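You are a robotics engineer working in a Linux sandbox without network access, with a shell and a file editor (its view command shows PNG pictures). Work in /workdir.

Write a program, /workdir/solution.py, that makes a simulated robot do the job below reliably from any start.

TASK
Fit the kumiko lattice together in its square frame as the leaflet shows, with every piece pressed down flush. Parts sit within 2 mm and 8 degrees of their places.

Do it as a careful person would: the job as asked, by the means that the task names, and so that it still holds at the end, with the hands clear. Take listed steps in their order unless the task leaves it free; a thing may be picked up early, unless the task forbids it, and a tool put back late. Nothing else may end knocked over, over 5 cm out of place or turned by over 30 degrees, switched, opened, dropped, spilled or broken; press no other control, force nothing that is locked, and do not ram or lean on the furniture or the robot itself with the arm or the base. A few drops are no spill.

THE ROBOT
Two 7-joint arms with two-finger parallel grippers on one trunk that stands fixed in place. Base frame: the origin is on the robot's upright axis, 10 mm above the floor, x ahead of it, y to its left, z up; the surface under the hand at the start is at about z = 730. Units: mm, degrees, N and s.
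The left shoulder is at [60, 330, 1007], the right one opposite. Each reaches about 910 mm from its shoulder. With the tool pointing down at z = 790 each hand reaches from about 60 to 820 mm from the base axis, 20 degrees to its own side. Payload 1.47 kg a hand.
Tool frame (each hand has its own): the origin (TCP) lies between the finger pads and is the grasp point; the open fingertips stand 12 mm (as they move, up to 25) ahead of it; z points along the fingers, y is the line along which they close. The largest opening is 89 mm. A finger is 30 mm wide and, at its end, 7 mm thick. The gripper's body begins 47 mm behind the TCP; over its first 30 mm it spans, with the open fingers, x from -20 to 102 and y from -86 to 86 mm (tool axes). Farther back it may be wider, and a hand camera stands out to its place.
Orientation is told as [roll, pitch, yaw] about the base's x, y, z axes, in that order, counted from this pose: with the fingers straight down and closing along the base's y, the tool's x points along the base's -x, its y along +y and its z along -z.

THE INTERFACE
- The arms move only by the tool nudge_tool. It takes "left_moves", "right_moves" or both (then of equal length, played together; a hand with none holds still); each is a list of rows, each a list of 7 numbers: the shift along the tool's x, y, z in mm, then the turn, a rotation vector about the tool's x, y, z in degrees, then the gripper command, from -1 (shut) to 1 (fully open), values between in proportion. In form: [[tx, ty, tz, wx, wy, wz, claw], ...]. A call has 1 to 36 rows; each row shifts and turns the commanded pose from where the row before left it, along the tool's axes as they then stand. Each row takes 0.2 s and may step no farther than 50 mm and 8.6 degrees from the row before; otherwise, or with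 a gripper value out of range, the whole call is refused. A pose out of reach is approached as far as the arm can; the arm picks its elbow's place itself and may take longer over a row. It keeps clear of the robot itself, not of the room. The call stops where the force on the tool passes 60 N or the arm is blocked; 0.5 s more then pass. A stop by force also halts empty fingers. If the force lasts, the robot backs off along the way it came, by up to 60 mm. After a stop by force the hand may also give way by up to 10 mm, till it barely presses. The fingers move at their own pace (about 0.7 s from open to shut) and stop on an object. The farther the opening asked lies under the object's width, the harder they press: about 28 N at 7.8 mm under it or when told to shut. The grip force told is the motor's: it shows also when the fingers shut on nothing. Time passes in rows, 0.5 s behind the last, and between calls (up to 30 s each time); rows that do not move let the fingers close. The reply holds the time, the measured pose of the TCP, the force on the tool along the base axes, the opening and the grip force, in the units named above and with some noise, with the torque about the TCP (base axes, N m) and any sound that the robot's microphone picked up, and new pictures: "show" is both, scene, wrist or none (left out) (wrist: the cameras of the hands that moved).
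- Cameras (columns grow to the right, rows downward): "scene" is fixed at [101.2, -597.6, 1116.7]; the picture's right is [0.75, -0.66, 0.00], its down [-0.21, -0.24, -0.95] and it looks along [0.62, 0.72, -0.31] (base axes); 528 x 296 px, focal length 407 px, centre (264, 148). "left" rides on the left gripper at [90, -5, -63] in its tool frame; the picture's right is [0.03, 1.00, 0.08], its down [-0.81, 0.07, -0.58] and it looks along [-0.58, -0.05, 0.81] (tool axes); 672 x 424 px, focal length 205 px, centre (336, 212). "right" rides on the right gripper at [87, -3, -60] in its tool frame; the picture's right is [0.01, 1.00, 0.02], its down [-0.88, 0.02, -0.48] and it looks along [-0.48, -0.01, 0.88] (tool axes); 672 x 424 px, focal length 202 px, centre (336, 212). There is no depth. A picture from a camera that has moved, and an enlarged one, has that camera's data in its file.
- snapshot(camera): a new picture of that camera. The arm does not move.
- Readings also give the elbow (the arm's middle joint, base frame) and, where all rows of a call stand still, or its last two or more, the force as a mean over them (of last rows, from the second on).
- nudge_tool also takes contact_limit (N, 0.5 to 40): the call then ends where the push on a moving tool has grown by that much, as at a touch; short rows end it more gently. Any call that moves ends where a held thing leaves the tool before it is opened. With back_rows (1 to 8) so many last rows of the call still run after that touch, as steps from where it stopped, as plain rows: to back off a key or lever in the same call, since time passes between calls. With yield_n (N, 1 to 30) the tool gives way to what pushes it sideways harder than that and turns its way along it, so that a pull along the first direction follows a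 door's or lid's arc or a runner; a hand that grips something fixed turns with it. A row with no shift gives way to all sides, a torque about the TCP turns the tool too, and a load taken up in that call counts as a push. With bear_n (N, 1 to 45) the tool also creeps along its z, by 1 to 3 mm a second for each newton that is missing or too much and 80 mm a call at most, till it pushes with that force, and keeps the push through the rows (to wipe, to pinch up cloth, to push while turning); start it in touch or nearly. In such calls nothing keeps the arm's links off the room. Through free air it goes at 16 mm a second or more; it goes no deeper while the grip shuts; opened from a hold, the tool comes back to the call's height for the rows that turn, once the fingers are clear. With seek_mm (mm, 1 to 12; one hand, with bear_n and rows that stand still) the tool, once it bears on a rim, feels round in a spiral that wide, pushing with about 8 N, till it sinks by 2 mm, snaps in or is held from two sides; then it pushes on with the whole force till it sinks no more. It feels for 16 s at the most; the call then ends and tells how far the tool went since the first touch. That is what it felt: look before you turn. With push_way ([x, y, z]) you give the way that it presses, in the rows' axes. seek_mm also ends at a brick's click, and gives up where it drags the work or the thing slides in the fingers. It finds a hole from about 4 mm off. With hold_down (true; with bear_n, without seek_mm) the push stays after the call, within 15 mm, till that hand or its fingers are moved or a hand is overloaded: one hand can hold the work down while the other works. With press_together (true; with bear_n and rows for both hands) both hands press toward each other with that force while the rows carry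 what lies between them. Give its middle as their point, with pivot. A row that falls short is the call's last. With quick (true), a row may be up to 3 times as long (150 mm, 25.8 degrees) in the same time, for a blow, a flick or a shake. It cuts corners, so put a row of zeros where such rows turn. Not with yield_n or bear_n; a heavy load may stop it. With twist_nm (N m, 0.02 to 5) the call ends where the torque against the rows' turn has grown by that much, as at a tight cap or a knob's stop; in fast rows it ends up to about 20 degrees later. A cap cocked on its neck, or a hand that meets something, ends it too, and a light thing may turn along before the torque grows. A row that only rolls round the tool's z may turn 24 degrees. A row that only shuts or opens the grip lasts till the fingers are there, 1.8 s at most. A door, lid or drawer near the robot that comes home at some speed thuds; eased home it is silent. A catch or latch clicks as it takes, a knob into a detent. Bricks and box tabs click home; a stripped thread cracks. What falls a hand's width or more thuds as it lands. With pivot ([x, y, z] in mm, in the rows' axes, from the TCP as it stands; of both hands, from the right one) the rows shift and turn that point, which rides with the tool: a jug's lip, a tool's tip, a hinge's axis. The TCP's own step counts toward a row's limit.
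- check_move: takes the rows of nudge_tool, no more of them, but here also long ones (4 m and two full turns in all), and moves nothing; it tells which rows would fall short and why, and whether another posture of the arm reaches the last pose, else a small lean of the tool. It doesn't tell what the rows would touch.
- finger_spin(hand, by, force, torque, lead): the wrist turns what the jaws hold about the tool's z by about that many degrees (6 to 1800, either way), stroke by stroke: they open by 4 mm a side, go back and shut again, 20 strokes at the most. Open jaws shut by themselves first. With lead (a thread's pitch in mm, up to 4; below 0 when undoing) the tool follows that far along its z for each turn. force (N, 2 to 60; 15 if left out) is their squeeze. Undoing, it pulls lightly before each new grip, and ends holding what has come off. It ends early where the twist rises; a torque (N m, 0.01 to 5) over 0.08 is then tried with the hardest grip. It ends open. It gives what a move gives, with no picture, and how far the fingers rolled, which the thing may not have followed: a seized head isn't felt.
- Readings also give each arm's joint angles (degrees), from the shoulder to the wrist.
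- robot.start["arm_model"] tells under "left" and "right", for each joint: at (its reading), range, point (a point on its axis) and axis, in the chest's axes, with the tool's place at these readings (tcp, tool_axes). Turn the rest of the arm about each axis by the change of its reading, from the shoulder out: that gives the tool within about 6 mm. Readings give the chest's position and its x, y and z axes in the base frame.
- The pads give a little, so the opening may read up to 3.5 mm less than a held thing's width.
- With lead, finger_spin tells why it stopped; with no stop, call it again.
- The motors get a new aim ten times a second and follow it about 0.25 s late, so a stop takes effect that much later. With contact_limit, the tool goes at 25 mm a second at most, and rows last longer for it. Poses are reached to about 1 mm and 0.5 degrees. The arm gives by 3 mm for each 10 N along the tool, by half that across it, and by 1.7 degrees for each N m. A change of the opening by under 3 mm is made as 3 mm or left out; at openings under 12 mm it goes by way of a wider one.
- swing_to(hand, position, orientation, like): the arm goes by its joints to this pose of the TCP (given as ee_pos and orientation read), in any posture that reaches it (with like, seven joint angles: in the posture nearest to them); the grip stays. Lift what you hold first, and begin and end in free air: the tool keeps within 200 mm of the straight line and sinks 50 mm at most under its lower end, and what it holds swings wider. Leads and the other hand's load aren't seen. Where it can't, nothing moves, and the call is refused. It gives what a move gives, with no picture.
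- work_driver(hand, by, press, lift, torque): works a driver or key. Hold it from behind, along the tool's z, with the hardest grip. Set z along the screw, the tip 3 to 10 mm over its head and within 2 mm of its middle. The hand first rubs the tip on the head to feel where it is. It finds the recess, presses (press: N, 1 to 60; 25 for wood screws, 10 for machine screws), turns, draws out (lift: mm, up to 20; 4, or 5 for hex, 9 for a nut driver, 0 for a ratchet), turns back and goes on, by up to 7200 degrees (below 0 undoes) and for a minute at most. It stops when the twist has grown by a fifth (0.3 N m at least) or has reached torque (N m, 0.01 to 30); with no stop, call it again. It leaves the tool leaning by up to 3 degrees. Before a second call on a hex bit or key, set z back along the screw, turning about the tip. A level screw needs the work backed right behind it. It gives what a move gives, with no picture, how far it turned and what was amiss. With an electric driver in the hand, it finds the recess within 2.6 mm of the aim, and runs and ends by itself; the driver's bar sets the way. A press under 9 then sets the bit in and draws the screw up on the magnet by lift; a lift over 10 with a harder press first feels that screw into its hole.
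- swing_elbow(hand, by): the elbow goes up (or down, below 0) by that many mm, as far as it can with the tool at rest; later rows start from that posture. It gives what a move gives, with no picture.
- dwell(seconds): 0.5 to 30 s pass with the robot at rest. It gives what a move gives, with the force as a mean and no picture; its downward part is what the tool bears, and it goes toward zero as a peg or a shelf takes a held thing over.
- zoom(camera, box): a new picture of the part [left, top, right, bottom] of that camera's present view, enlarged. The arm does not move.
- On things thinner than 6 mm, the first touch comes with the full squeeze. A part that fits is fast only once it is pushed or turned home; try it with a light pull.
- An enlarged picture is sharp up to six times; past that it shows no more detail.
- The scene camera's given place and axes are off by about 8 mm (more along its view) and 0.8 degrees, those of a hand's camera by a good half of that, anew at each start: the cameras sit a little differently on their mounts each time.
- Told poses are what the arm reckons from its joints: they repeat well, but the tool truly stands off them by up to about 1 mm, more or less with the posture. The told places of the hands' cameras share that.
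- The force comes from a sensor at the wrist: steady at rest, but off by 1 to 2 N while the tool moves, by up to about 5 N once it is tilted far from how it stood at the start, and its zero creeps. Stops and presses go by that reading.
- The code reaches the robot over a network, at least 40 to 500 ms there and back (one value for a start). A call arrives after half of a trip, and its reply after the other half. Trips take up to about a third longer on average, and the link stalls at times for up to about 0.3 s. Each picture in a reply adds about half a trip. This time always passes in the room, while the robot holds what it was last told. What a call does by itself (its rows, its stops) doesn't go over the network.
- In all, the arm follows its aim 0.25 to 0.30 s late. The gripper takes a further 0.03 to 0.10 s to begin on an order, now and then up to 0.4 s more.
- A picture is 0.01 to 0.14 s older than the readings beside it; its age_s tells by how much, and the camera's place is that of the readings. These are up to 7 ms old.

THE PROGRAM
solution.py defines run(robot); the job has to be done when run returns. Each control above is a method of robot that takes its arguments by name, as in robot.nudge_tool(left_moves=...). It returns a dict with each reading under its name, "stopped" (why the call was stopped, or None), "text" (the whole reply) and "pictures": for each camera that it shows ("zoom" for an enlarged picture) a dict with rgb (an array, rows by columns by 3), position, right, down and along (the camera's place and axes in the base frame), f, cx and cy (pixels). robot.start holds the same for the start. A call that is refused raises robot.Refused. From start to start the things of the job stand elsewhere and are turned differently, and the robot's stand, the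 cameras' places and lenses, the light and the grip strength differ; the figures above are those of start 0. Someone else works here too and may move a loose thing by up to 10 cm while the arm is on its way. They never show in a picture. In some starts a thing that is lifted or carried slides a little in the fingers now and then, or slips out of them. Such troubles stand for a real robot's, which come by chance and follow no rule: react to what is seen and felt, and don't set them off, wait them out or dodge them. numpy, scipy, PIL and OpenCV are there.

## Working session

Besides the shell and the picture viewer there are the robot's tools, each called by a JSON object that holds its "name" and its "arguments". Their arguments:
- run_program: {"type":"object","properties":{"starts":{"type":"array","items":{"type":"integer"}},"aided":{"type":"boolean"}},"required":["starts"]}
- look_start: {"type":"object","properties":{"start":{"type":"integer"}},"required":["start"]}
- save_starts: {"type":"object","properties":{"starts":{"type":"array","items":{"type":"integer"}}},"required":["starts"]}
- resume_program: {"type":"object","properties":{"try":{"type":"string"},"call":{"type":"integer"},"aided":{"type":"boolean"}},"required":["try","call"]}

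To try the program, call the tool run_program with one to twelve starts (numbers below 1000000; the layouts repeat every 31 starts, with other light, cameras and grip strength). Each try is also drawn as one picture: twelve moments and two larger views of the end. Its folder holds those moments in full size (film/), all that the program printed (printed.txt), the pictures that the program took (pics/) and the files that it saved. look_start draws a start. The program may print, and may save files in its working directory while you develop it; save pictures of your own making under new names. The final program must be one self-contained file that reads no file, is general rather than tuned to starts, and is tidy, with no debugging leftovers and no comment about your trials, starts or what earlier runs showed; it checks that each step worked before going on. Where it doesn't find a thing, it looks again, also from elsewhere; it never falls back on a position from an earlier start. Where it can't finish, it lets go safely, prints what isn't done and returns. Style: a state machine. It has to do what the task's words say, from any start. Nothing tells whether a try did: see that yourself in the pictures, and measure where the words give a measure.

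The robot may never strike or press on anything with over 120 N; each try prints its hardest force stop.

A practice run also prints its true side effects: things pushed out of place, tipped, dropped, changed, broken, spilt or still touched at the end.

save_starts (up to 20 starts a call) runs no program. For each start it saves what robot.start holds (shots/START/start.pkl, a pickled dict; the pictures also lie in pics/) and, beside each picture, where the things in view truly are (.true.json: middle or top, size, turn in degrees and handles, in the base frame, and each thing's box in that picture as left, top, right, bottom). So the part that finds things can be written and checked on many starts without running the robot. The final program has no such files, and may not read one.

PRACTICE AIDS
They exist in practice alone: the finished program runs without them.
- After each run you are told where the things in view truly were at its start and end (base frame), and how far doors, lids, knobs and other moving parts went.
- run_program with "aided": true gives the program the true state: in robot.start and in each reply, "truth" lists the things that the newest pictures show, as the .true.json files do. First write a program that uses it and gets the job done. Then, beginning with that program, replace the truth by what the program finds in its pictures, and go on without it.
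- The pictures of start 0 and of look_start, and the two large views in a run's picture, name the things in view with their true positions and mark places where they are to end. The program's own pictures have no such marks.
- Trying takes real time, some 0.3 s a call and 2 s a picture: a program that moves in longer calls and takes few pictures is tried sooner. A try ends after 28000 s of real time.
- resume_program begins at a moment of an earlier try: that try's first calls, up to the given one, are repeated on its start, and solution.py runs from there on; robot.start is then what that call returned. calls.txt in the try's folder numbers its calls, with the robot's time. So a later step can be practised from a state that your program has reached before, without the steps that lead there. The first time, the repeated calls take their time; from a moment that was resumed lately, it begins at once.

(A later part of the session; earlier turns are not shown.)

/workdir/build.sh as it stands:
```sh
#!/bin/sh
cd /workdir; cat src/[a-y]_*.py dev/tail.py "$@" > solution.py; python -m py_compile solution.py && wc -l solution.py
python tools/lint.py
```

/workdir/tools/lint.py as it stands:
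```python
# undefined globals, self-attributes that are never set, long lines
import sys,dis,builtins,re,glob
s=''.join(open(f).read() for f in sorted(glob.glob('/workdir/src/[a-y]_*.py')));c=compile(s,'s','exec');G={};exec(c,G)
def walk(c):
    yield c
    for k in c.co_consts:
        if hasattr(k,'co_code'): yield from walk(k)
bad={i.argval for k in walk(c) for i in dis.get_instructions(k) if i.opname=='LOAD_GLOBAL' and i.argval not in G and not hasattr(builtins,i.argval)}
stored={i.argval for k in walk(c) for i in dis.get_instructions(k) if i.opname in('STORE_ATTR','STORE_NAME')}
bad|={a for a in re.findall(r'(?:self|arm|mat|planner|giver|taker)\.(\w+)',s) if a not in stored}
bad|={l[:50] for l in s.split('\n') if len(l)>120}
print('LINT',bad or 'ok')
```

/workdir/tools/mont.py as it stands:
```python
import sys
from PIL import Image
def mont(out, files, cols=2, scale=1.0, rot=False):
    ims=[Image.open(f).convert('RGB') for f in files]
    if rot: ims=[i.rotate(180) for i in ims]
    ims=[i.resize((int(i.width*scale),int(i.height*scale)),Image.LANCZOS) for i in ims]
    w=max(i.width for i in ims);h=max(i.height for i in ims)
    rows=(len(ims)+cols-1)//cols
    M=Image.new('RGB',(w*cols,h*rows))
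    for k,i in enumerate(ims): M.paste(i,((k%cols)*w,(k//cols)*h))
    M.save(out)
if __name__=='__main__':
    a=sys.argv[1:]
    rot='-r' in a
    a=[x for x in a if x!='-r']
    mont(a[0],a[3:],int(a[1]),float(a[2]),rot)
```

{"name": "run_program", "arguments": {"starts": [372,373,374,375,376,377,378,379,380,381,382,383]}}

```text
start 372: the program ran to its end; ended at 1488 s after 593 calls; force stops 0; side effects: none; picture: runs/043_start372/film.png
truly, at the start (base frame, mm): lattice frame middle [692.0, 75.0, 755.0], turned -90.0 degrees; long bar middle [692.0, 228.0, 749.0], turned 0.0 degrees; long bar middle [702.0, 269.0, 749.0], turned 1.0 degrees; long bar middle [676.0, 298.0, 749.0], turned 6.0 degrees; long bar middle [678.0, 347.0, 749.0], turned 1.0 degrees; cross piece middle [724.0, -92.0, 749.0], turned 3.0 degrees; cross piece middle [747.0, -116.0, 749.0], turned 0.0 degrees; cross piece middle [794.0, -248.0, 749.0], turned -179.0 degrees; cross piece middle [741.0, -202.0, 749.0], turned 40.0 degrees; cross piece middle [640.0, -71.0, 749.0], turned 3.0 degrees; cross piece middle [626.0, -115.0, 749.0], turned 1.0 degrees; cross piece middle [642.0, -142.0, 749.0], turned 4.0 degrees; cross piece middle [629.0, -196.0, 749.0], turned 169.0 degrees; green diamond middle [546.0, 455.0, 745.0], turned 50.0 degrees; green diamond middle [641.0, 412.0, 749.0], turned -115.0 degrees; green diamond middle [730.0, 405.0, 749.0], turned -17.0 degrees
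truly, at the end (base frame, mm): lattice frame middle [738.0, 65.0, 755.0], turned -92.0 degrees; long bar middle [702.0, 67.0, 760.0], turned 88.0 degrees; long bar middle [774.0, 64.0, 760.0], turned 88.0 degrees; long bar middle [739.0, 101.0, 760.0], turned -2.0 degrees; long bar middle [737.0, 29.0, 760.0], turned -2.0 degrees; cross piece middle [724.0, -92.0, 749.0], turned 3.0 degrees; cross piece middle [747.0, -116.0, 749.0], turned 0.0 degrees; cross piece middle [795.0, -248.0, 749.0], turned -179.0 degrees; cross piece middle [524.0, -32.0, 741.0], turned 9.0 degrees; cross piece middle [640.0, -71.0, 749.0], turned 3.0 degrees; cross piece middle [626.0, -115.0, 749.0], turned 1.0 degrees; cross piece middle [642.0, -142.0, 749.0], turned 4.0 degrees; cross piece middle [629.0, -196.0, 749.0], turned 169.0 degrees; green diamond middle [641.0, 412.0, 749.0], turned -115.0 degrees; green diamond middle [730.0, 405.0, 749.0], turned -17.0 degrees; green diamond middle [805.0, 395.0, 749.0], turned -42.0 degrees
Setback in carry: the piece slipped out of the fingers
Setback in hand_over: the other hand missed the strip
Setback in set_down: the piece did not come to rest
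Setback in set_down: the piece did not come to rest
Setback in set_down: the piece did not come to rest
Setback in set_down: the piece did not come to rest
Setback in set_down: the piece did not come to rest
Setback in line_up: letting the piece in did not succeed
Setback in line_up: letting the piece in did not succeed
Setback in set_down: the piece did not come to rest
Setback in set_down: the piece did not come to rest
Setback in set_down: the piece did not come to rest
Setback in set_down: the piece did not come to rest
Setback in set_down: the piece did not come to rest
Not done: far left lower cross piece, far right lower cross piece, near left lower cross piece, near right lower cross piece, far left upper cross piece, far right upper cross piece, near left upper cross piece, near right upper cross piece, far diamond, near diamond, left diamond, right diamond, ring.

start 373: the program ran to its end; ended at 1000 s after 545 calls; force stops 0; side effects: none; picture: runs/043_start373/film.png
truly, at the start (base frame, mm): lattice frame middle [662.0, -1.0, 758.0], turned -98.0 degrees; long bar middle [654.0, 164.0, 753.0], turned 4.0 degrees; long bar middle [640.0, 196.0, 753.0], turned 1.0 degrees; long bar middle [678.0, 223.0, 753.0], turned 179.0 degrees; long bar middle [655.0, 265.0, 753.0], turned 176.0 degrees; cross piece middle [713.0, -152.0, 753.0], turned 162.0 degrees; cross piece middle [761.0, -185.0, 753.0], turned -173.0 degrees; cross piece middle [724.0, -232.0, 753.0], turned 161.0 degrees; cross piece middle [705.0, -305.0, 753.0], turned 83.0 degrees; cross piece middle [580.0, -148.0, 753.0], turned -4.0 degrees; cross piece middle [605.0, -190.0, 753.0], turned -8.0 degrees; cross piece middle [583.0, -215.0, 753.0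], turned 5.0 degrees; cross piece middle [580.0, -281.0, 753.0], turned -7.0 degrees; green diamond middle [462.0, 152.0, 749.0], turned -88.0 degrees; green diamond middle [617.0, 359.0, 753.0], turned -157.0 degrees; green diamond middle [711.0, 334.0, 753.0], turned 100.0 degrees
truly, at the end (base frame, mm): lattice frame middle [662.0, -1.0, 758.0], turned -98.0 degrees; long bar middle [697.0, -6.0, 764.0], turned -98.0 degrees; long bar middle [628.0, 3.0, 764.0], turned -98.0 degrees; long bar middle [658.0, -36.0, 764.0], turned 172.0 degrees; long bar middle [667.0, 34.0, 764.0], turned 172.0 degrees; cross piece middle [603.0, 77.0, 764.0], turned -53.0 degrees; cross piece middle [584.0, -62.0, 764.0], turned -142.0 degrees; cross piece middle [741.0, 58.0, 764.0], turned -143.0 degrees; cross piece middle [723.0, -80.0, 764.0], turned -52.0 degrees; cross piece middle [741.0, 58.0, 764.0], turned -53.0 degrees; cross piece middle [584.0, -62.0, 764.0], turned -53.0 degrees; cross piece middle [603.0, 77.0, 764.0], turned 38.0 degrees; cross piece middle [722.0, -80.0, 764.0], turned 38.0 degrees; green diamond middle [732.0, -11.0, 764.0], turned -97.0 degrees; green diamond middle [593.0, 8.0, 764.0], turned 172.0 degrees; green diamond middle [672.0, 68.0, 764.0], turned 173.0 degrees
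Setback in carry: the piece slipped out of the fingers
The lattice is complete.

start 374: the program ran to its end; ended at 1009 s after 508 calls; force stops 0; side effects: none; picture: runs/043_start374/film.png
truly, at the start (base frame, mm): lattice frame middle [606.0, -27.0, 760.0], turned -93.0 degrees; long bar middle [657.0, 126.0, 755.0], turned 3.0 degrees; long bar middle [611.0, 165.0, 755.0], turned -1.0 degrees; long bar middle [607.0, 201.0, 755.0], turned 7.0 degrees; long bar middle [623.0, 241.0, 755.0], turned 0.0 degrees; cross piece middle [654.0, -167.0, 755.0], turned -166.0 degrees; cross piece middle [662.0, -207.0, 755.0], turned -9.0 degrees; cross piece middle [746.0, -233.0, 755.0], turned -128.0 degrees; cross piece middle [730.0, -312.0, 755.0], turned -113.0 degrees; cross piece middle [558.0, -165.0, 755.0], turned -151.0 degrees; cross piece middle [564.0, -201.0, 755.0], turned 0.0 degrees; cross piece middle [542.0, -249.0, 755.0], turned -132.0 degrees; cross piece middle [551.0, -293.0, 755.0], turned -128.0 degrees; green diamond middle [467.0, 252.0, 755.0], turned 58.0 degrees; green diamond middle [571.0, 295.0, 755.0], turned -144.0 degrees; green diamond middle [681.0, 290.0, 755.0], turned 122.0 degrees
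truly, at the end (base frame, mm): lattice frame middle [607.0, -27.0, 760.0], turned -93.0 degrees; long bar middle [638.0, -28.0, 765.0], turned 87.0 degrees; long bar middle [576.0, -25.0, 765.0], turned -93.0 degrees; long bar middle [608.0, 5.0, 765.0], turned -3.0 degrees; long bar middle [606.0, -58.0, 765.0], turned -3.0 degrees; cross piece middle [548.0, 38.0, 765.0], turned 132.0 degrees; cross piece middle [672.0, 33.0, 765.0], turned 43.0 degrees; cross piece middle [542.0, -86.0, 765.0], turned -137.0 degrees; cross piece middle [666.0, -92.0, 765.0], turned -48.0 degrees; cross piece middle [542.0, -86.0, 765.0], turned 132.0 degrees; cross piece middle [547.0, 38.0, 765.0], turned 42.0 degrees; cross piece middle [666.0, -92.0, 765.0], turned -137.0 degrees; cross piece middle [672.0, 33.0, 765.0], turned -48.0 degrees; green diamond middle [544.0, -23.0, 765.0], turned 177.0 degrees; green diamond middle [669.0, -29.0, 765.0], turned -93.0 degrees; green diamond middle [610.0, 36.0, 765.0], turned 178.0 degrees
The lattice is complete.

start 375: the program ran to its end; ended at 1221 s after 585 calls; force stops 0; side effects: none; picture: runs/043_start375/film.png
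truly, at the start (base frame, mm): lattice frame middle [641.0, -27.0, 770.0], turned -90.0 degrees; long bar middle [697.0, 123.0, 765.0], turned 9.0 degrees; long bar middle [686.0, 180.0, 765.0], turned 5.0 degrees; long bar middle [666.0, 193.0, 765.0], turned -171.0 degrees; long bar middle [673.0, 254.0, 765.0], turned -172.0 degrees; cross piece middle [756.0, -162.0, 765.0], turned 16.0 degrees; cross piece middle [772.0, -208.0, 765.0], turned 60.0 degrees; cross piece middle [842.0, -370.0, 764.0], turned -71.0 degrees; cross piece middle [752.0, -397.0, 757.0], turned -171.0 degrees; cross piece middle [646.0, -175.0, 765.0], turned -164.0 degrees; cross piece middle [665.0, -206.0, 765.0], turned -166.0 degrees; cross piece middle [641.0, -261.0, 765.0], turned -158.0 degrees; cross piece middle [641.0, -291.0, 765.0], turned -169.0 degrees; green diamond middle [425.0, 308.0, 757.0], turned 166.0 degrees; green diamond middle [607.0, 319.0, 765.0], turned -15.0 degrees; green diamond middle [738.0, -323.0, 765.0], turned -149.0 degrees
truly, at the end (base frame, mm): lattice frame middle [641.0, -27.0, 770.0], turned -90.0 degrees; long bar middle [673.0, -27.0, 775.0], turned -89.0 degrees; long bar middle [610.0, -27.0, 775.0], turned -90.0 degrees; long bar middle [641.0, 4.0, 775.0], turned -180.0 degrees; long bar middle [642.0, -58.0, 775.0], turned -180.0 degrees; cross piece middle [578.0, 35.0, 775.0], turned -45.0 degrees; cross piece middle [704.0, -88.0, 775.0], turned -44.0 degrees; cross piece middle [579.0, -89.0, 775.0], turned 45.0 degrees; cross piece middle [703.0, 36.0, 775.0], turned -135.0 degrees; cross piece middle [704.0, -88.0, 775.0], turned -135.0 degrees; cross piece middle [703.0, 36.0, 775.0], turned 135.0 degrees; cross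 piece middle [578.0, 35.0, 775.0], turned -135.0 degrees; cross piece middle [580.0, -89.0, 775.0], turned 136.0 degrees; green diamond middle [641.0, 35.0, 775.0], turned -90.0 degrees; green diamond middle [579.0, -27.0, 775.0], turned 90.0 degrees; green diamond middle [704.0, -26.0, 775.0], turned -90.0 degrees
Setback in carry: the piece slipped out of the fingers
The lattice is complete.

start 376: the program ran to its end; ended at 1121 s after 522 calls; force stops 0; side effects: none; picture: runs/043_start376/film.png
truly, at the start (base frame, mm): lattice frame middle [644.0, -77.0, 768.0], turned -91.0 degrees; long bar middle [650.0, 67.0, 762.0], turned 2.0 degrees; long bar middle [634.0, 125.0, 762.0], turned -1.0 degrees; long bar middle [648.0, 156.0, 762.0], turned -177.0 degrees; long bar middle [662.0, 183.0, 762.0], turned -177.0 degrees; cross piece middle [695.0, -249.0, 762.0], turned -18.0 degrees; cross piece middle [690.0, -279.0, 762.0], turned -15.0 degrees; cross piece middle [742.0, -399.0, 762.0], turned 99.0 degrees; cross piece middle [684.0, -344.0, 762.0], turned -124.0 degrees; cross piece middle [571.0, -233.0, 762.0], turned 163.0 degrees; cross piece middle [557.0, -255.0, 762.0], turned 163.0 degrees; cross piece middle [592.0, -307.0, 762.0], turned 174.0 degrees; cross piece middle [572.0, -334.0, 762.0], turned 171.0 degrees; green diamond middle [431.0, 222.0, 754.0], turned -89.0 degrees; green diamond middle [589.0, 240.0, 762.0], turned 57.0 degrees; green diamond middle [673.0, 220.0, 762.0], turned -97.0 degrees
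truly, at the end (base frame, mm): lattice frame middle [645.0, -77.0, 768.0], turned -91.0 degrees; long bar middle [610.0, -76.0, 774.0], turned -91.0 degrees; long bar middle [681.0, -77.0, 774.0], turned 89.0 degrees; long bar middle [646.0, -41.0, 774.0], turned 179.0 degrees; long bar middle [645.0, -112.0, 774.0], turned 179.0 degrees; cross piece middle [574.0, -147.0, 774.0], turned 45.0 degrees; cross piece middle [575.0, -5.0, 774.0], turned -45.0 degrees; cross piece middle [715.0, -148.0, 774.0], turned 134.0 degrees; cross piece middle [716.0, -7.0, 774.0], turned -135.0 degrees; cross piece middle [574.0, -147.0, 774.0], turned 134.0 degrees; cross piece middle [575.0, -5.0, 774.0], turned -136.0 degrees; cross piece middle [716.0, -7.0, 774.0], turned 134.0 degrees; cross piece middle [715.0, -148.0, 774.0], turned -136.0 degrees; green diamond middle [716.0, -78.0, 774.0], turned -91.0 degrees; green diamond middle [574.0, -75.0, 774.0], turned 89.0 degrees; green diamond middle [646.0, -6.0, 774.0], turned -1.0 degrees
The lattice is complete.

start 377: the program ran to its end; ended at 987 s after 530 calls; force stops 0; side effects: none; picture: runs/043_start377/film.png
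truly, at the start (base frame, mm): lattice frame middle [670.0, -8.0, 758.0], turned -89.0 degrees; long bar middle [670.0, 134.0, 752.0], turned -1.0 degrees; long bar middle [677.0, 174.0, 752.0], turned 3.0 degrees; long bar middle [719.0, 197.0, 752.0], turned -175.0 degrees; long bar middle [690.0, 255.0, 752.0], turned -179.0 degrees; cross piece middle [720.0, -166.0, 752.0], turned -11.0 degrees; cross piece middle [717.0, -247.0, 752.0], turned -2.0 degrees; cross piece middle [772.0, -276.0, 752.0], turned -178.0 degrees; cross piece middle [799.0, -301.0, 752.0], turned 176.0 degrees; cross piece middle [609.0, -161.0, 752.0], turned 171.0 degrees; cross piece middle [599.0, -201.0, 752.0], turned 158.0 degrees; cross piece middle [621.0, -242.0, 752.0], turned 170.0 degrees; cross piece middle [587.0, -283.0, 752.0], turned -179.0 degrees; green diamond middle [546.0, 309.0, 751.0], turned 170.0 degrees; green diamond middle [663.0, -393.0, 752.0], turned -157.0 degrees; green diamond middle [755.0, 319.0, 752.0], turned -59.0 degrees
truly, at the end (base frame, mm): lattice frame middle [670.0, -7.0, 758.0], turned -89.0 degrees; long bar middle [703.0, -7.0, 763.0], turned -89.0 degrees; long bar middle [638.0, -8.0, 763.0], turned -89.0 degrees; long bar middle [670.0, 25.0, 763.0], turned -179.0 degrees; long bar middle [671.0, -40.0, 763.0], turned -179.0 degrees; cross piece middle [734.0, 58.0, 763.0], turned 46.0 degrees; cross piece middle [735.0, -71.0, 763.0], turned -44.0 degrees; cross piece middle [607.0, -72.0, 763.0], turned -135.0 degrees; cross piece middle [605.0, 57.0, 763.0], turned 136.0 degrees; cross piece middle [734.0, 58.0, 763.0], turned 135.0 degrees; cross piece middle [605.0, 57.0, 763.0], turned -134.0 degrees; cross piece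 middle [607.0, -72.0, 763.0], turned 136.0 degrees; cross piece middle [735.0, -71.0, 763.0], turned -134.0 degrees; green diamond middle [606.0, -8.0, 763.0], turned -89.0 degrees; green diamond middle [735.0, -6.0, 763.0], turned -89.0 degrees; green diamond middle [671.0, -71.0, 763.0], turned -89.0 degrees
The lattice is complete.

start 378: the program ran to its end; ended at 1155 s after 522 calls; force stops 0; side effects: none; picture: runs/043_start378/film.png
truly, at the start (base frame, mm): lattice frame middle [661.0, -1.0, 771.0], turned -91.0 degrees; long bar middle [686.0, 144.0, 765.0], turned -1.0 degrees; long bar middle [605.0, 197.0, 765.0], turned 6.0 degrees; long bar middle [680.0, 216.0, 765.0], turned -175.0 degrees; long bar middle [702.0, 262.0, 765.0], turned -173.0 degrees; cross piece middle [734.0, -167.0, 765.0], turned -19.0 degrees; cross piece middle [732.0, -213.0, 765.0], turned 13.0 degrees; cross piece middle [739.0, -260.0, 765.0], turned -145.0 degrees; cross piece middle [764.0, -315.0, 765.0], turned 17.0 degrees; cross piece middle [638.0, -150.0, 765.0], turned 170.0 degrees; cross piece middle [630.0, -198.0, 765.0], turned 177.0 degrees; cross piece middle [630.0, -252.0, 765.0], turned 169.0 degrees; cross piece middle [611.0, -293.0, 765.0], turned 162.0 degrees; green diamond middle [506.0, 30.0, 763.0], turned 83.0 degrees; green diamond middle [612.0, 319.0, 765.0], turned 146.0 degrees; green diamond middle [745.0, 307.0, 765.0], turned -174.0 degrees
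truly, at the end (base frame, mm): lattice frame middle [662.0, -1.0, 771.0], turned -91.0 degrees; long bar middle [626.0, 0.0, 777.0], turned -91.0 degrees; long bar middle [697.0, -1.0, 777.0], turned -91.0 degrees; long bar middle [662.0, 35.0, 777.0], turned 179.0 degrees; long bar middle [661.0, -36.0, 777.0], turned 179.0 degrees; cross piece middle [592.0, 72.0, 777.0], turned -47.0 degrees; cross piece middle [734.0, 69.0, 777.0], turned 44.0 degrees; cross piece middle [731.0, -73.0, 777.0], turned 134.0 degrees; cross piece middle [589.0, -71.0, 777.0], turned 44.0 degrees; cross piece middle [589.0, -70.0, 777.0], turned 134.0 degrees; cross piece middle [734.0, 69.0, 777.0], turned 134.0 degrees; cross piece middle [731.0, -73.0, 777.0], turned -136.0 degrees; cross piece middle [592.0, 71.0, 777.0], turned -137.0 degrees; green diamond middle [663.0, 70.0, 777.0], turned 89.0 degrees; green diamond middle [733.0, -2.0, 777.0], turned 89.0 degrees; green diamond middle [590.0, 1.0, 777.0], turned 179.0 degrees
The lattice is complete.

start 379: the program ran to its end; ended at 1116 s after 584 calls; force stops 0; side effects: none; picture: runs/043_start379/film.png
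truly, at the start (base frame, mm): lattice frame middle [683.0, 106.0, 760.0], turned -82.0 degrees; long bar middle [655.0, 246.0, 754.0], turned 8.0 degrees; long bar middle [668.0, 295.0, 754.0], turned 7.0 degrees; long bar middle [661.0, 322.0, 754.0], turned 4.0 degrees; long bar middle [644.0, 353.0, 754.0], turned 6.0 degrees; cross piece middle [759.0, -34.0, 754.0], turned 18.0 degrees; cross piece middle [744.0, -85.0, 754.0], turned 22.0 degrees; cross piece middle [743.0, -117.0, 754.0], turned 32.0 degrees; cross piece middle [767.0, -185.0, 754.0], turned 31.0 degrees; cross piece middle [607.0, -54.0, 754.0], turned -177.0 degrees; cross piece middle [645.0, -89.0, 754.0], turned -3.0 degrees; cross piece middle [630.0, -132.0, 754.0], turned 9.0 degrees; cross piece middle [653.0, -159.0, 754.0], turned -165.0 degrees; green diamond middle [492.0, 151.0, 752.0], turned 78.0 degrees; green diamond middle [659.0, -212.0, 754.0], turned 12.0 degrees; green diamond middle [678.0, 421.0, 754.0], turned -81.0 degrees
truly, at the end (base frame, mm): lattice frame middle [684.0, 107.0, 760.0], turned -82.0 degrees; long bar middle [648.0, 101.0, 766.0], turned -82.0 degrees; long bar middle [720.0, 112.0, 766.0], turned -82.0 degrees; long bar middle [679.0, 142.0, 766.0], turned 8.0 degrees; long bar middle [689.0, 71.0, 766.0], turned 8.0 degrees; cross piece middle [765.0, 45.0, 766.0], turned -37.0 degrees; cross piece middle [623.0, 25.0, 766.0], turned 53.0 degrees; cross piece middle [603.0, 168.0, 766.0], turned 143.0 degrees; cross piece middle [745.0, 188.0, 766.0], turned 53.0 degrees; cross piece middle [603.0, 168.0, 766.0], turned -127.0 degrees; cross piece middle [745.0, 188.0, 766.0], turned -37.0 degrees; cross piece middle [764.0, 45.0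, 766.0], turned 54.0 degrees; cross piece middle [622.0, 25.0, 766.0], turned 144.0 degrees; green diamond middle [612.0, 97.0, 766.0], turned 98.0 degrees; green diamond middle [693.0, 35.0, 766.0], turned 98.0 degrees; green diamond middle [755.0, 117.0, 766.0], turned -82.0 degrees
The lattice is complete.

start 380: the program ran to its end; ended at 1043 s after 518 calls; force stops 0; side effects: none; picture: runs/043_start380/film.png
truly, at the start (base frame, mm): lattice frame middle [675.0, -13.0, 756.0], turned -98.0 degrees; long bar middle [667.0, 131.0, 751.0], turned 171.0 degrees; long bar middle [675.0, 172.0, 751.0], turned -1.0 degrees; long bar middle [681.0, 206.0, 751.0], turned 0.0 degrees; long bar middle [645.0, 254.0, 751.0], turned 170.0 degrees; cross piece middle [700.0, -179.0, 751.0], turned 141.0 degrees; cross piece middle [724.0, -238.0, 751.0], turned -19.0 degrees; cross piece middle [750.0, -345.0, 751.0], turned -63.0 degrees; cross piece middle [598.0, -342.0, 751.0], turned 42.0 degrees; cross piece middle [610.0, -153.0, 751.0], turned 169.0 degrees; cross piece middle [591.0, -227.0, 751.0], turned 168.0 degrees; cross piece middle [582.0, -249.0, 751.0], turned -7.0 degrees; cross piece middle [610.0, -304.0, 751.0], turned -152.0 degrees; green diamond middle [517.0, 343.0, 751.0], turned -114.0 degrees; green diamond middle [612.0, 317.0, 751.0], turned 142.0 degrees; green diamond middle [690.0, 316.0, 751.0], turned -46.0 degrees
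truly, at the end (base frame, mm): lattice frame middle [675.0, -13.0, 756.0], turned -98.0 degrees; long bar middle [706.0, -17.0, 761.0], turned 82.0 degrees; long bar middle [644.0, -9.0, 761.0], turned 82.0 degrees; long bar middle [679.0, 17.0, 761.0], turned -8.0 degrees; long bar middle [671.0, -44.0, 761.0], turned 172.0 degrees; cross piece middle [745.0, 40.0, 761.0], turned -142.0 degrees; cross piece middle [729.0, -83.0, 761.0], turned -53.0 degrees; cross piece middle [623.0, 57.0, 761.0], turned -53.0 degrees; cross piece middle [606.0, -67.0, 761.0], turned 38.0 degrees; cross piece middle [745.0, 40.0, 761.0], turned 127.0 degrees; cross piece middle [606.0, -67.0, 761.0], turned -53.0 degrees; cross piece middle [622.0, 56.0, 761.0], turned 37.0 degrees; cross piece middle [728.0, -83.0, 761.0], turned -142.0 degrees; green diamond middle [683.0, 48.0, 761.0], turned -8.0 degrees; green diamond middle [614.0, -5.0, 761.0], turned 172.0 degrees; green diamond middle [736.0, -22.0, 761.0], turned -98.0 degrees
The lattice is complete.

start 381: the program ran to its end; ended at 1119 s after 528 calls; force stops 0; side effects: none; picture: runs/043_start381/film.png
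truly, at the start (base frame, mm): lattice frame middle [682.0, -31.0, 766.0], turned -88.0 degrees; long bar middle [679.0, 113.0, 760.0], turned 5.0 degrees; long bar middle [665.0, 158.0, 760.0], turned 1.0 degrees; long bar middle [684.0, 190.0, 760.0], turned -169.0 degrees; long bar middle [652.0, 225.0, 760.0], turned -169.0 degrees; cross piece middle [733.0, -172.0, 760.0], turned -177.0 degrees; cross piece middle [729.0, -241.0, 760.0], turned 60.0 degrees; cross piece middle [648.0, -381.0, 760.0], turned 5.0 degrees; cross piece middle [806.0, -308.0, 760.0], turned -39.0 degrees; cross piece middle [623.0, -172.0, 760.0], turned -174.0 degrees; cross piece middle [627.0, -230.0, 760.0], turned -177.0 degrees; cross piece middle [640.0, -260.0, 760.0], turned -176.0 degrees; cross piece middle [634.0, -288.0, 760.0], turned -179.0 degrees; green diamond middle [464.0, 59.0, 752.0], turned 33.0 degrees; green diamond middle [773.0, -358.0, 760.0], turned 69.0 degrees; green diamond middle [714.0, 278.0, 760.0], turned -7.0 degrees
truly, at the end (base frame, mm): lattice frame middle [682.0, -31.0, 766.0], turned -88.0 degrees; long bar middle [647.0, -32.0, 772.0], turned 92.0 degrees; long bar middle [717.0, -30.0, 772.0], turned 92.0 degrees; long bar middle [684.0, -66.0, 772.0], turned -178.0 degrees; long bar middle [681.0, 4.0, 772.0], turned -178.0 degrees; cross piece middle [611.0, 37.0, 772.0], turned 137.0 degrees; cross piece middle [755.0, -98.0, 772.0], turned -43.0 degrees; cross piece middle [749.0, 41.0, 772.0], turned 47.0 degrees; cross piece middle [615.0, -103.0, 772.0], turned 47.0 degrees; cross piece middle [615.0, -103.0, 772.0], turned 137.0 degrees; cross piece middle [749.0, 41.0, 772.0], turned 137.0 degrees; cross piece middle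 [754.0, -98.0, 772.0], turned -133.0 degrees; cross piece middle [610.0, 37.0, 772.0], turned -133.0 degrees; green diamond middle [752.0, -29.0, 772.0], turned 92.0 degrees; green diamond middle [680.0, 38.0, 772.0], turned 92.0 degrees; green diamond middle [613.0, -33.0, 772.0], turned 92.0 degrees
The lattice is complete.

start 382: the program ran to its end; ended at 1108 s after 562 calls; force stops 0; side effects: none; picture: runs/043_start382/film.png
truly, at the start (base frame, mm): lattice frame middle [715.0, -76.0, 754.0], turned -97.0 degrees; long bar middle [741.0, 73.0, 748.0], turned -7.0 degrees; long bar middle [750.0, 123.0, 748.0], turned -5.0 degrees; long bar middle [757.0, 139.0, 748.0], turned 172.0 degrees; long bar middle [746.0, 204.0, 748.0], turned 179.0 degrees; cross piece middle [759.0, -240.0, 748.0], turned -14.0 degrees; cross piece middle [735.0, -282.0, 748.0], turned -9.0 degrees; cross piece middle [718.0, -304.0, 748.0], turned -15.0 degrees; cross piece middle [749.0, -397.0, 748.0], turned -33.0 degrees; cross piece middle [658.0, -204.0, 748.0], turned 179.0 degrees; cross piece middle [624.0, -271.0, 748.0], turned 165.0 degrees; cross piece middle [606.0, -291.0, 748.0], turned 162.0 degrees; cross piece middle [617.0, -359.0, 748.0], turned -173.0 degrees; green diamond middle [447.0, -16.0, 740.0], turned -162.0 degrees; green diamond middle [713.0, 307.0, 745.0], turned -145.0 degrees; green diamond middle [774.0, 253.0, 748.0], turned -37.0 degrees
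truly, at the end (base frame, mm): lattice frame middle [716.0, -76.0, 754.0], turned -97.0 degrees; long bar middle [752.0, -80.0, 760.0], turned 83.0 degrees; long bar middle [680.0, -72.0, 760.0], turned -97.0 degrees; long bar middle [711.0, -112.0, 760.0], turned 173.0 degrees; long bar middle [720.0, -40.0, 760.0], turned 173.0 degrees; cross piece middle [778.0, -156.0, 760.0], turned -52.0 degrees; cross piece middle [653.0, 3.0, 760.0], turned -52.0 degrees; cross piece middle [636.0, -139.0, 760.0], turned 38.0 degrees; cross piece middle [795.0, -13.0, 760.0], turned 39.0 degrees; cross piece middle [636.0, -139.0, 760.0], turned 128.0 degrees; cross piece middle [778.0, -156.0, 760.0], turned -141.0 degrees; cross piece middle [653.0, 3.0, 760.0], turned -142.0 degrees; cross piece middle [795.0, -13.0, 760.0], turned -52.0 degrees; green diamond middle [787.0, -84.0, 760.0], turned -98.0 degrees; green diamond middle [644.0, -68.0, 760.0], turned -97.0 degrees; green diamond middle [724.0, -5.0, 760.0], turned -96.0 degrees
The lattice is complete.

start 383: the program ran to its end; ended at 1207 s after 547 calls; force stops 0; side effects: none; picture: runs/043_start383/film.png
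truly, at the start (base frame, mm): lattice frame middle [701.0, 70.0, 753.0], turned -91.0 degrees; long bar middle [682.0, 216.0, 748.0], turned 5.0 degrees; long bar middle [710.0, 280.0, 748.0], turned -3.0 degrees; long bar middle [707.0, 305.0, 748.0], turned -1.0 degrees; long bar middle [691.0, 359.0, 748.0], turned -7.0 degrees; cross piece middle [737.0, -69.0, 748.0], turned -11.0 degrees; cross piece middle [746.0, -125.0, 748.0], turned -12.0 degrees; cross piece middle [602.0, -262.0, 748.0], turned 19.0 degrees; cross piece middle [720.0, -202.0, 748.0], turned 26.0 degrees; cross piece middle [634.0, -93.0, 748.0], turned 12.0 degrees; cross piece middle [636.0, -124.0, 748.0], turned -159.0 degrees; cross piece middle [635.0, -163.0, 748.0], turned -146.0 degrees; cross piece middle [618.0, -207.0, 748.0], turned -133.0 degrees; green diamond middle [552.0, 312.0, 748.0], turned -75.0 degrees; green diamond middle [656.0, 416.0, 748.0], turned -146.0 degrees; green diamond middle [755.0, 411.0, 748.0], turned -108.0 degrees
truly, at the end (base frame, mm): lattice frame middle [702.0, 70.0, 753.0], turned -91.0 degrees; long bar middle [735.0, 69.0, 759.0], turned 89.0 degrees; long bar middle [669.0, 71.0, 759.0], turned 89.0 degrees; long bar middle [703.0, 104.0, 759.0], turned -1.0 degrees; long bar middle [701.0, 37.0, 759.0], turned -1.0 degrees; cross piece middle [634.0, 5.0, 759.0], turned 43.0 degrees; cross piece middle [769.0, 135.0, 759.0], turned 44.0 degrees; cross piece middle [638.0, 138.0, 759.0], turned 134.0 degrees; cross piece middle [766.0, 3.0, 759.0], turned 133.0 degrees; cross piece middle [770.0, 135.0, 759.0], turned -47.0 degrees; cross piece middle [766.0, 3.0, 759.0], turned -136.0 degrees; cross piece middle [634.0,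 5.0, 759.0], turned -47.0 degrees; cross piece middle [638.0, 138.0, 759.0], turned -136.0 degrees; green diamond middle [636.0, 72.0, 759.0], turned -91.0 degrees; green diamond middle [768.0, 69.0, 759.0], turned 179.0 degrees; green diamond middle [703.0, 137.0, 759.0], turned 179.0 degrees
The lattice is complete.
```

```bash
cd /workdir; ls runs/043_start372; wc -l runs/043_start372/calls.txt; sed -n 175,300p runs/043_start372/calls.txt | cut -c1-110 | head -30
```

```text
calls.txt
film
film.png
pics
printed.txt
solution.py
593 runs/043_start372/calls.txt
175 423.2 s nudge_tool
176 426.1 s nudge_tool
177 429.3 s nudge_tool
178 431.5 s swing_to
179 433.1 s swing_to
180 436.0 s nudge_tool
181 439.0 s nudge_tool
182 440.5 s swing_to
183 441.4 s swing_to
184 445.9 s nudge_tool
185 447.6 s nudge_tool
186 448.7 s nudge_tool
187 451.4 s nudge_tool
188 455.9 s nudge_tool
189 458.1 s swing_to
190 459.7 s swing_to
191 460.6 s swing_to
192 465.2 s nudge_tool
193 467.0 s nudge_tool
194 468.1 s nudge_tool
195 471.0 s nudge_tool
196 475.4 s nudge_tool
197 477.6 s swing_to
198 479.2 s swing_to
199 480.1 s swing_to
200 485.0 s nudge_tool
201 486.8 s nudge_tool
202 488.0 s nudge_tool
203 490.6 s nudge_tool
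204 495.1 s nudge_tool
```

View /workdir/runs/043_start372/film.png

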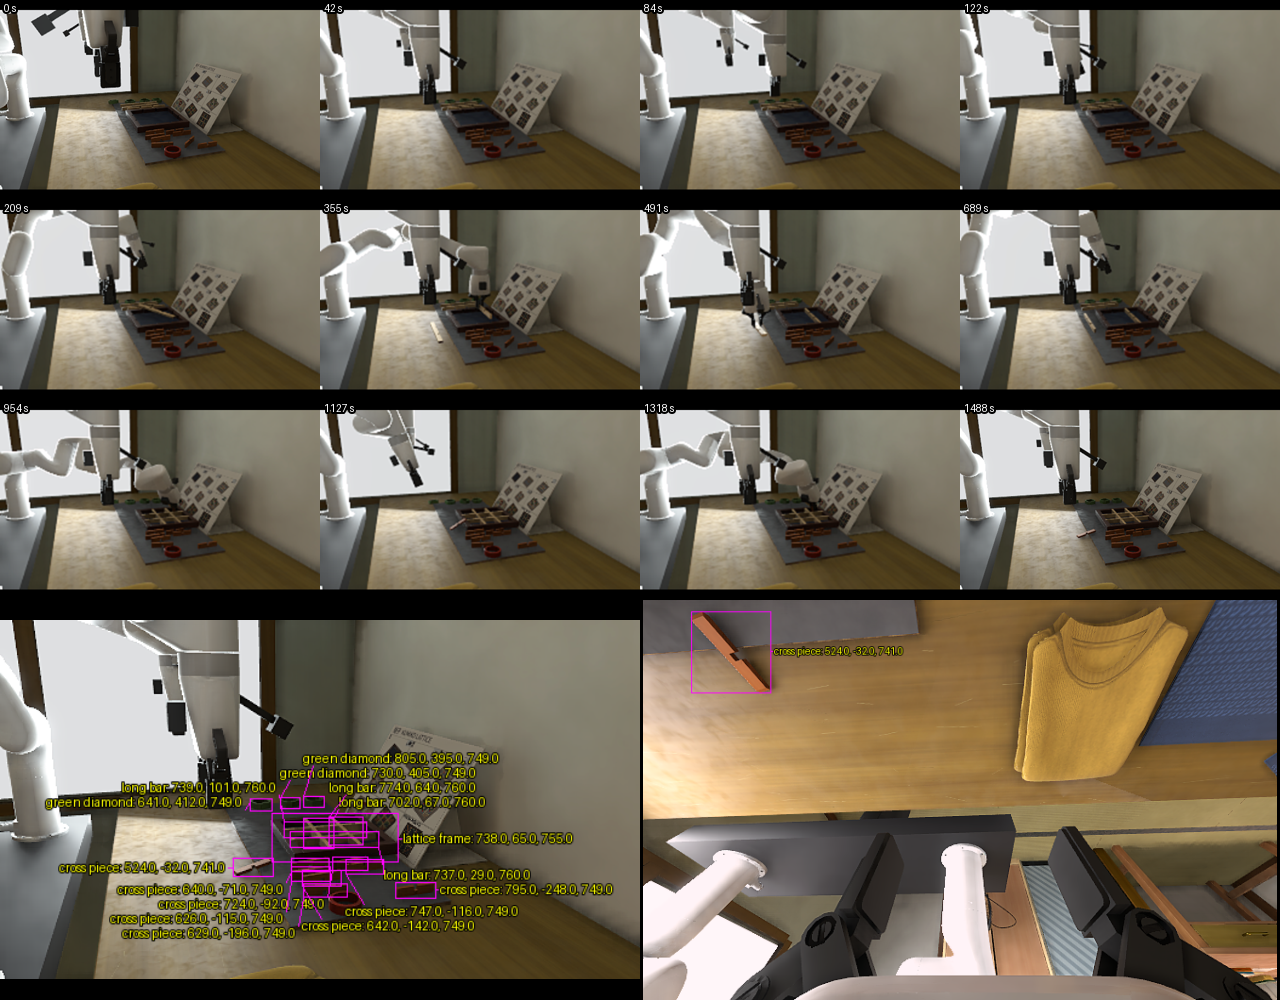

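```bash
cd /workdir; ./build.sh; ls runs/043_start372/pics | grep png | tr '\n' ' ' | cut -c1-3000; cat dev/mont.py
```

```text
1942 solution.py
LINT ok
000_left.png 000_right.png 000_scene.png 007_left.png 009_left.png 012_left.png 016_left.png 019_left.png 024_right.png 027_right.png 031_right.png 034_right.png 059_zoom.png 062_zoom.png 064_zoom.png 066_zoom.png 072_zoom.png 074_zoom.png 076_zoom.png 079_zoom.png 082_zoom.png 097_zoom.png 099_zoom.png 101_zoom.png 104_zoom.png 108_zoom.png 110_zoom.png 113_zoom.png 115_zoom.png 120_zoom.png 122_zoom.png 124_zoom.png 127_zoom.png 129_zoom.png 131_zoom.png 135_zoom.png 138_zoom.png 140_zoom.png 142_zoom.png 144_zoom.png 146_zoom.png 149_zoom.png 163_zoom.png 172_left.png 173_zoom.png 195_zoom.png 197_zoom.png 270_zoom.png 272_zoom.png 274_zoom.png 276_zoom.png 281_zoom.png 283_zoom.png 285_zoom.png 287_zoom.png 290_zoom.png 314_zoom.png 316_zoom.png 318_zoom.png 320_zoom.png 324_zoom.png 327_zoom.png 329_zoom.png 331_zoom.png 334_zoom.png 342_left.png 343_zoom.png 365_zoom.png 367_zoom.png 376_left.png 377_zoom.png 394_zoom.png 396_zoom.png 405_left.png 406_zoom.png 423_zoom.png 427_zoom.png 442_zoom.png 450_left.png 451_zoom.png 458_left.png 459_zoom.png 464_left.png 465_zoom.png 484_zoom.png 486_zoom.png 488_zoom.png 490_zoom.png 495_zoom.png 497_zoom.png 499_zoom.png 501_zoom.png 505_zoom.png 507_zoom.png 509_zoom.png 511_zoom.png 513_zoom.png 516_zoom.png 520_zoom.png 522_zoom.png 524_zoom.png 526_zoom.png 528_zoom.png 530_zoom.png 532_zoom.png 556_zoom.png 558_zoom.png 560_zoom.png 562_zoom.png 567_zoom.png 569_zoom.png 571_zoom.png 573_zoom.png 575_zoom.png 583_left.png 584_zoom.png 591_left.png 592_zoom.png 597_left.png 598_zoom.png 
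import sys,glob,re
from PIL import Image, ImageDraw
run,a,b=sys.argv[1],int(sys.argv[2]),int(sys.argv[3]); cols=int(sys.argv[4]) if len(sys.argv)>4 else 6
fs=sorted([(int(re.findall(r'(\d+)_',f.split('/')[-1])[0]),f) for f in glob.glob(f'runs/{run}/pics/*.png')])
fs=[x for x in fs if a<=x[0]<=b]
W=1800//cols; H=int(W*0.66)
rows=(len(fs)+cols-1)//cols
im=Image.new('RGB',(W*cols,H*rows))
d=ImageDraw.Draw(im)
for i,(n,f) in enumerate(fs):
    p=Image.open(f).convert('RGB'); p.thumbnail((W,H)); im.paste(p,((i%cols)*W,(i//cols)*H)); d.text(((i%cols)*W+3,(i//cols)*H+3),str(n),fill=(255,255,0))
im.save('view/a.png'); print(len(fs))
```

{"name": "run_program", "arguments": {"starts": [372]}}

```text
start 372: the program ran to its end; ended at 1043 s after 549 calls; force stops 0; side effects: none; picture: runs/044_start372/film.png
truly, at the start (base frame, mm): lattice frame middle [692.0, 75.0, 755.0], turned -90.0 degrees; long bar middle [692.0, 228.0, 749.0], turned 0.0 degrees; long bar middle [702.0, 269.0, 749.0], turned 1.0 degrees; long bar middle [676.0, 298.0, 749.0], turned 6.0 degrees; long bar middle [678.0, 347.0, 749.0], turned 1.0 degrees; cross piece middle [724.0, -92.0, 749.0], turned 3.0 degrees; cross piece middle [747.0, -116.0, 749.0], turned 0.0 degrees; cross piece middle [794.0, -248.0, 749.0], turned -179.0 degrees; cross piece middle [741.0, -202.0, 749.0], turned 40.0 degrees; cross piece middle [640.0, -71.0, 749.0], turned 3.0 degrees; cross piece middle [626.0, -115.0, 749.0], turned 1.0 degrees; cross piece middle [642.0, -142.0, 749.0], turned 4.0 degrees; cross piece middle [629.0, -196.0, 749.0], turned 169.0 degrees; green diamond middle [546.0, 455.0, 745.0], turned 50.0 degrees; green diamond middle [641.0, 412.0, 749.0],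 turned -115.0 degrees; green diamond middle [730.0, 405.0, 749.0], turned -17.0 degrees
truly, at the end (base frame, mm): lattice frame middle [692.0, 75.0, 755.0], turned -90.0 degrees; long bar middle [728.0, 75.0, 760.0], turned -90.0 degrees; long bar middle [656.0, 75.0, 760.0], turned -90.0 degrees; long bar middle [692.0, 111.0, 760.0], turned 0.0 degrees; long bar middle [692.0, 39.0, 760.0], turned 0.0 degrees; cross piece middle [620.0, 4.0, 760.0], turned 45.0 degrees; cross piece middle [620.0, 147.0, 760.0], turned 135.0 degrees; cross piece middle [763.0, 3.0, 760.0], turned -45.0 degrees; cross piece middle [763.0, 147.0, 760.0], turned 45.0 degrees; cross piece middle [620.0, 3.0, 760.0], turned -45.0 degrees; cross piece middle [763.0, 3.0, 760.0], turned 46.0 degrees; cross piece middle [620.0, 147.0, 760.0], turned 44.0 degrees; cross piece middle [763.0, 147.0, 760.0], turned 134.0 degrees; green diamond middle [764.0, 75.0, 760.0], turned -90.0 degrees; green diamond middle [620.0, 75.0, 760.0], turned -90.0 degrees; green diamond middle [691.0, 3.0, 760.0], turned -90.0 degrees
The lattice is complete.
```

```bash
cd /workdir; python3 - <<'EOF'
import glob,cv2,numpy as np
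def sheet(ns,out,cols=4):
    ims=[]
    for n in ns:
        f=glob.glob(f'runs/043_start372/pics/{n:03d}_*.png')[0];im=cv2.resize(cv2.imread(f),(480,303),interpolation=cv2.INTER_AREA)
        cv2.putText(im,str(n),(3,18),0,.7,(0,255,255),2);ims.append(im)
    while len(ims)%cols: ims.append(ims[0]*0)
    cv2.imwrite(out,np.vstack([np.hstack(ims[i:i+cols]) for i in range(0,len(ims),cols)]))
sheet([82,108,131,149,163,172,195,197,270,281,290,314,324,334,342,365],'view/a.png')
EOF
awk '$4!="nudge_tool"{printf "%s:%s:%s ",$1,$2,substr($4,1,7)}' runs/043_start372/calls.txt | cut -c1-3500; cat dev/mkresume.py; cat dev/resume.py | cut -c1-220
```

```text
1:3.8:swing_t 3:9.5:swing_t 5:12.9:snapsho 7:16.5:snapsho 9:21.8:snapsho 10:24.1:swing_e 12:30.1:snapsho 14:35.7:snapsho 16:42.2:swing_t 18:46.4:snapsho 20:51.9:snapsho 21:54.4:swing_e 23:60.3:snapsho 25:66.0:snapsho 34:85.5:swing_t 42:102.8:swing_t 44:106.7:zoom 46:109.4:zoom 48:112.2:zoom 50:115.0:zoom 52:118.9:swing_t 54:122.3:zoom 56:125.1:zoom 58:128.0:zoom 60:130.6:zoom 62:164.4:zoom 71:183.3:swing_t 72:184.2:swing_t 73:185.0:swing_t 75:188.4:zoom 77:191.2:zoom 79:194.1:zoom 81:196.7:zoom 83:200.4:swing_t 85:203.8:zoom 87:206.4:zoom 89:209.3:zoom 91:212.2:zoom 93:246.1:swing_t 95:249.8:zoom 97:252.5:zoom 99:255.3:zoom 101:258.1:zoom 103:261.0:zoom 105:264.0:zoom 107:268.5:swing_t 109:271.6:zoom 111:274.2:zoom 113:277.1:zoom 115:279.9:zoom 117:282.8:zoom 119:285.8:zoom 121:319.8:zoom 132:338.5:swing_e 134:343.1:zoom 142:356.5:snapsho 143:356.7:zoom 163:397.9:zoom 165:402.5:zoom 178:431.5:swing_t 179:433.1:swing_t 182:440.5:swing_t 183:441.4:swing_t 189:458.1:swing_t 190:459.7:swing_t 191:460.6:swing_t 197:477.6:swing_t 198:479.2:swing_t 199:480.1:swing_t 205:497.2:swing_t 206:498.9:swing_t 207:499.7:swing_t 213:516.0:swing_t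 214:517.6:swing_t 215:518.5:swing_t 221:535.5:swing_t 222:537.1:swing_t 223:538.0:swing_t 230:554.9:swing_t 232:558.6:zoom 234:561.5:zoom 236:564.3:zoom 238:567.0:zoom 240:570.7:swing_t 242:574.9:zoom 244:577.7:zoom 246:580.5:zoom 248:583.4:zoom 250:618.6:zoom 264:648.1:swing_t 271:665.9:swing_t 273:670.7:zoom 275:673.3:zoom 277:676.1:zoom 279:679.0:zoom 281:683.5:swing_t 283:686.9:zoom 285:689.5:zoom 287:692.3:zoom 289:695.0:zoom 291:730.2:zoom 299:746.5:snapsho 300:746.7:zoom 321:794.2:zoom 323:797.4:zoom 331:810.0:snapsho 332:810.1:zoom 349:840.4:zoom 351:843.5:zoom 359:856.8:snapsho 360:857.0:zoom 377:887.8:zoom 379:893.1:swing_t 381:898.3:zoom 393:922.5:swing_t 395:927.8:zoom 403:943.5:snapsho 404:943.7:zoom 410:969.8:snapsho 411:970.0:zoom 416:994.6:snapsho 417:994.8:zoom 424:1028.0:swing_t 425:1028.8:swing_t 426:1029.7:swing_t 433:1047.5:swing_t 435:1051.4:zoom 437:1054.3:zoom 439:1057.1:zoom 441:1060.0:zoom 443:1063.7:swing_t 445:1067.9:zoom 447:1070.7:zoom 449:1073.5:zoom 451:1076.3:zoom 453:1108.7:swing_t 455:1112.5:zoom 457:1115.1:zoom 459:1117.9:zoom 461:1120.8:zoom 463:1123.6:zoom 465:1126.6:zoom 467:1131.0:swing_t 469:1134.9:zoom 471:1137.5:zoom 473:1140.4:zoom 475:1143.2:zoom 477:1146.0:zoom 479:1149.1:zoom 481:1183.1:zoom 495:1212.7:swing_t 502:1229.8:swing_t 504:1233.8:zoom 506:1236.5:zoom 508:1239.3:zoom 510:1242.1:zoom 512:1246.7:swing_t 514:1249.8:zoom 516:1252.5:zoom 518:1255.3:zoom 520:1257.9:zoom 522:1292.0:zoom 530:1307.4:snapsho 531:1307.6:zoom 537:1333.5:snapsho 538:1333.7:zoom 543:1358.3:snapsho 544:1358.5:zoom 551:1390.9:swing_t 552:1391.8:swing_t 553:1393.5:swing_t 559:1410.3:swing_t 560:1412.0:swing_t 561:1412.8:swing_t 567:1429.6:swing_t 568:1431.3:swing_t 569:1432.1:swing_t 575:1448.8:swing_t 576:1450.5:swing_t 577:1451.3:swing_t 583:1467.9:swing_t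 584:1469.5:swing_t 585:1470.4:swing_t 593:1487.5:swing_t 
# mkresume.py RUN ndone -> dev/resume.py (dev hook: restores calibration and progress, begins with recover)
from y1 import *
d='/workdir/runs/'+sys.argv[1];n=int(sys.argv[2]);kit,fr,mat,_=survey_of(d);R=runviews(d)
M={r['hand']:r['mount'].tolist() for r in R}
L=[l for l in open(d+'/log.txt') if l[0]=='[' and int(l[1:].split(']')[0])<=n]
done=[a.split('inspect ')[1].strip() for a,b in zip(*[[l for l in L if '] STATE' in l][k:] for k in (0,1)]) if 'STATE inspect' in a and 'choose' in b]
open('resume.py','w').write(f'''

def unfold(self):
    self.kit = Kit({kit.unit}); self.frame = self.kit.body('frame', Pose.of(np.array({fr.pose.six().tolist()}))); self.home = self.frame.pose.t
    self.mat = Mat(Pose.of(np.array({mat.pose.six().tolist()})), np.array({mat.half.tolist()}))
    self.mat.leaflet = Body('leaflet', Shape([(rectangle(-3, 80, -216, 216), -3, 426)]), Pose.of(np.array({mat.leaflet.pose.six().tolist()})))
    for a in self.arms: a.mount = Pose.of(np.array({M}[a.name])); a.obstacles = [self.mat.leaflet, self.mat.wall()]
    P = leaflet_places(self.kit.unit); self.done = [p for p in P if p.name in {done}]; self.todo = [p for p in P if p.name not in {done}]
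    log('cal', self.kit.unit * 206, self.frame.pose.six())
    return self.recover
Job.unfold = unfold
_run2 = run
def run(robot):
    robot.start.setdefault('pictures', {{}}); robot.start.setdefault('arm_model', {pickle.load(open('/workdir/shots/1/start.pkl','rb'))['arm_model']})
    for h in ('left', 'right'): robot.start['pictures'][h] = robot.snapshot(camera=h)['pictures'][h]
    _run2(robot)
''');print(done)


def unfold(self):
    self.kit = Kit(1.0386554742479488); self.frame = self.kit.body('frame', Pose.of(np.array([606.55, -26.59, 765.35, 0.0, 0.0, -2.5699999999999994]))); self.home = self.frame.pose.t
    self.mat = Mat(Pose.of(np.array([623.55, -18.59, 746.654201463537, 0.0, 0.0, 0.0])), np.array([167.0, 352.0]))
    self.mat.leaflet = Body('leaflet', Shape([(rectangle(-3, 80, -216, 216), -3, 426)]), Pose.of(np.array([805.372834511561, -30.500577544723175, 737.654201463537, -0.0034759182674126963, 27.69721955205255, 0.01409975366
    for a in self.arms: a.mount = Pose.of(np.array({'left': [-4.583118301968101, 1.3070237287090969, -6.5771722191200706, 0.6024341202745478, -0.20062248185160825, -0.021816314024819834], 'right': [2.2342660124669242, -0
    P = leaflet_places(self.kit.unit); self.done = [p for p in P if p.name in ['far long bar', 'near long bar', 'left long bar']]; self.todo = [p for p in P if p.name not in ['far long bar', 'near long bar', 'left long b
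    log('cal', self.kit.unit * 206, self.frame.pose.six())
    return self.recover
Job.unfold = unfold
_run2 = run
def run(robot):
    robot.start.setdefault('pictures', {}); robot.start.setdefault('arm_model', {'left': {'at': [72.66, -24.38, -41.26, 116.85, -15.95, 82.26, -143.72], 'range': [[-175.0, 175.0], [-116.0, 118.0], [-175.0, 175.0], [-3.0,
    for h in ('left', 'right'): robot.start['pictures'][h] = robot.snapshot(camera=h)['pictures'][h]
    _run2(robot)
```

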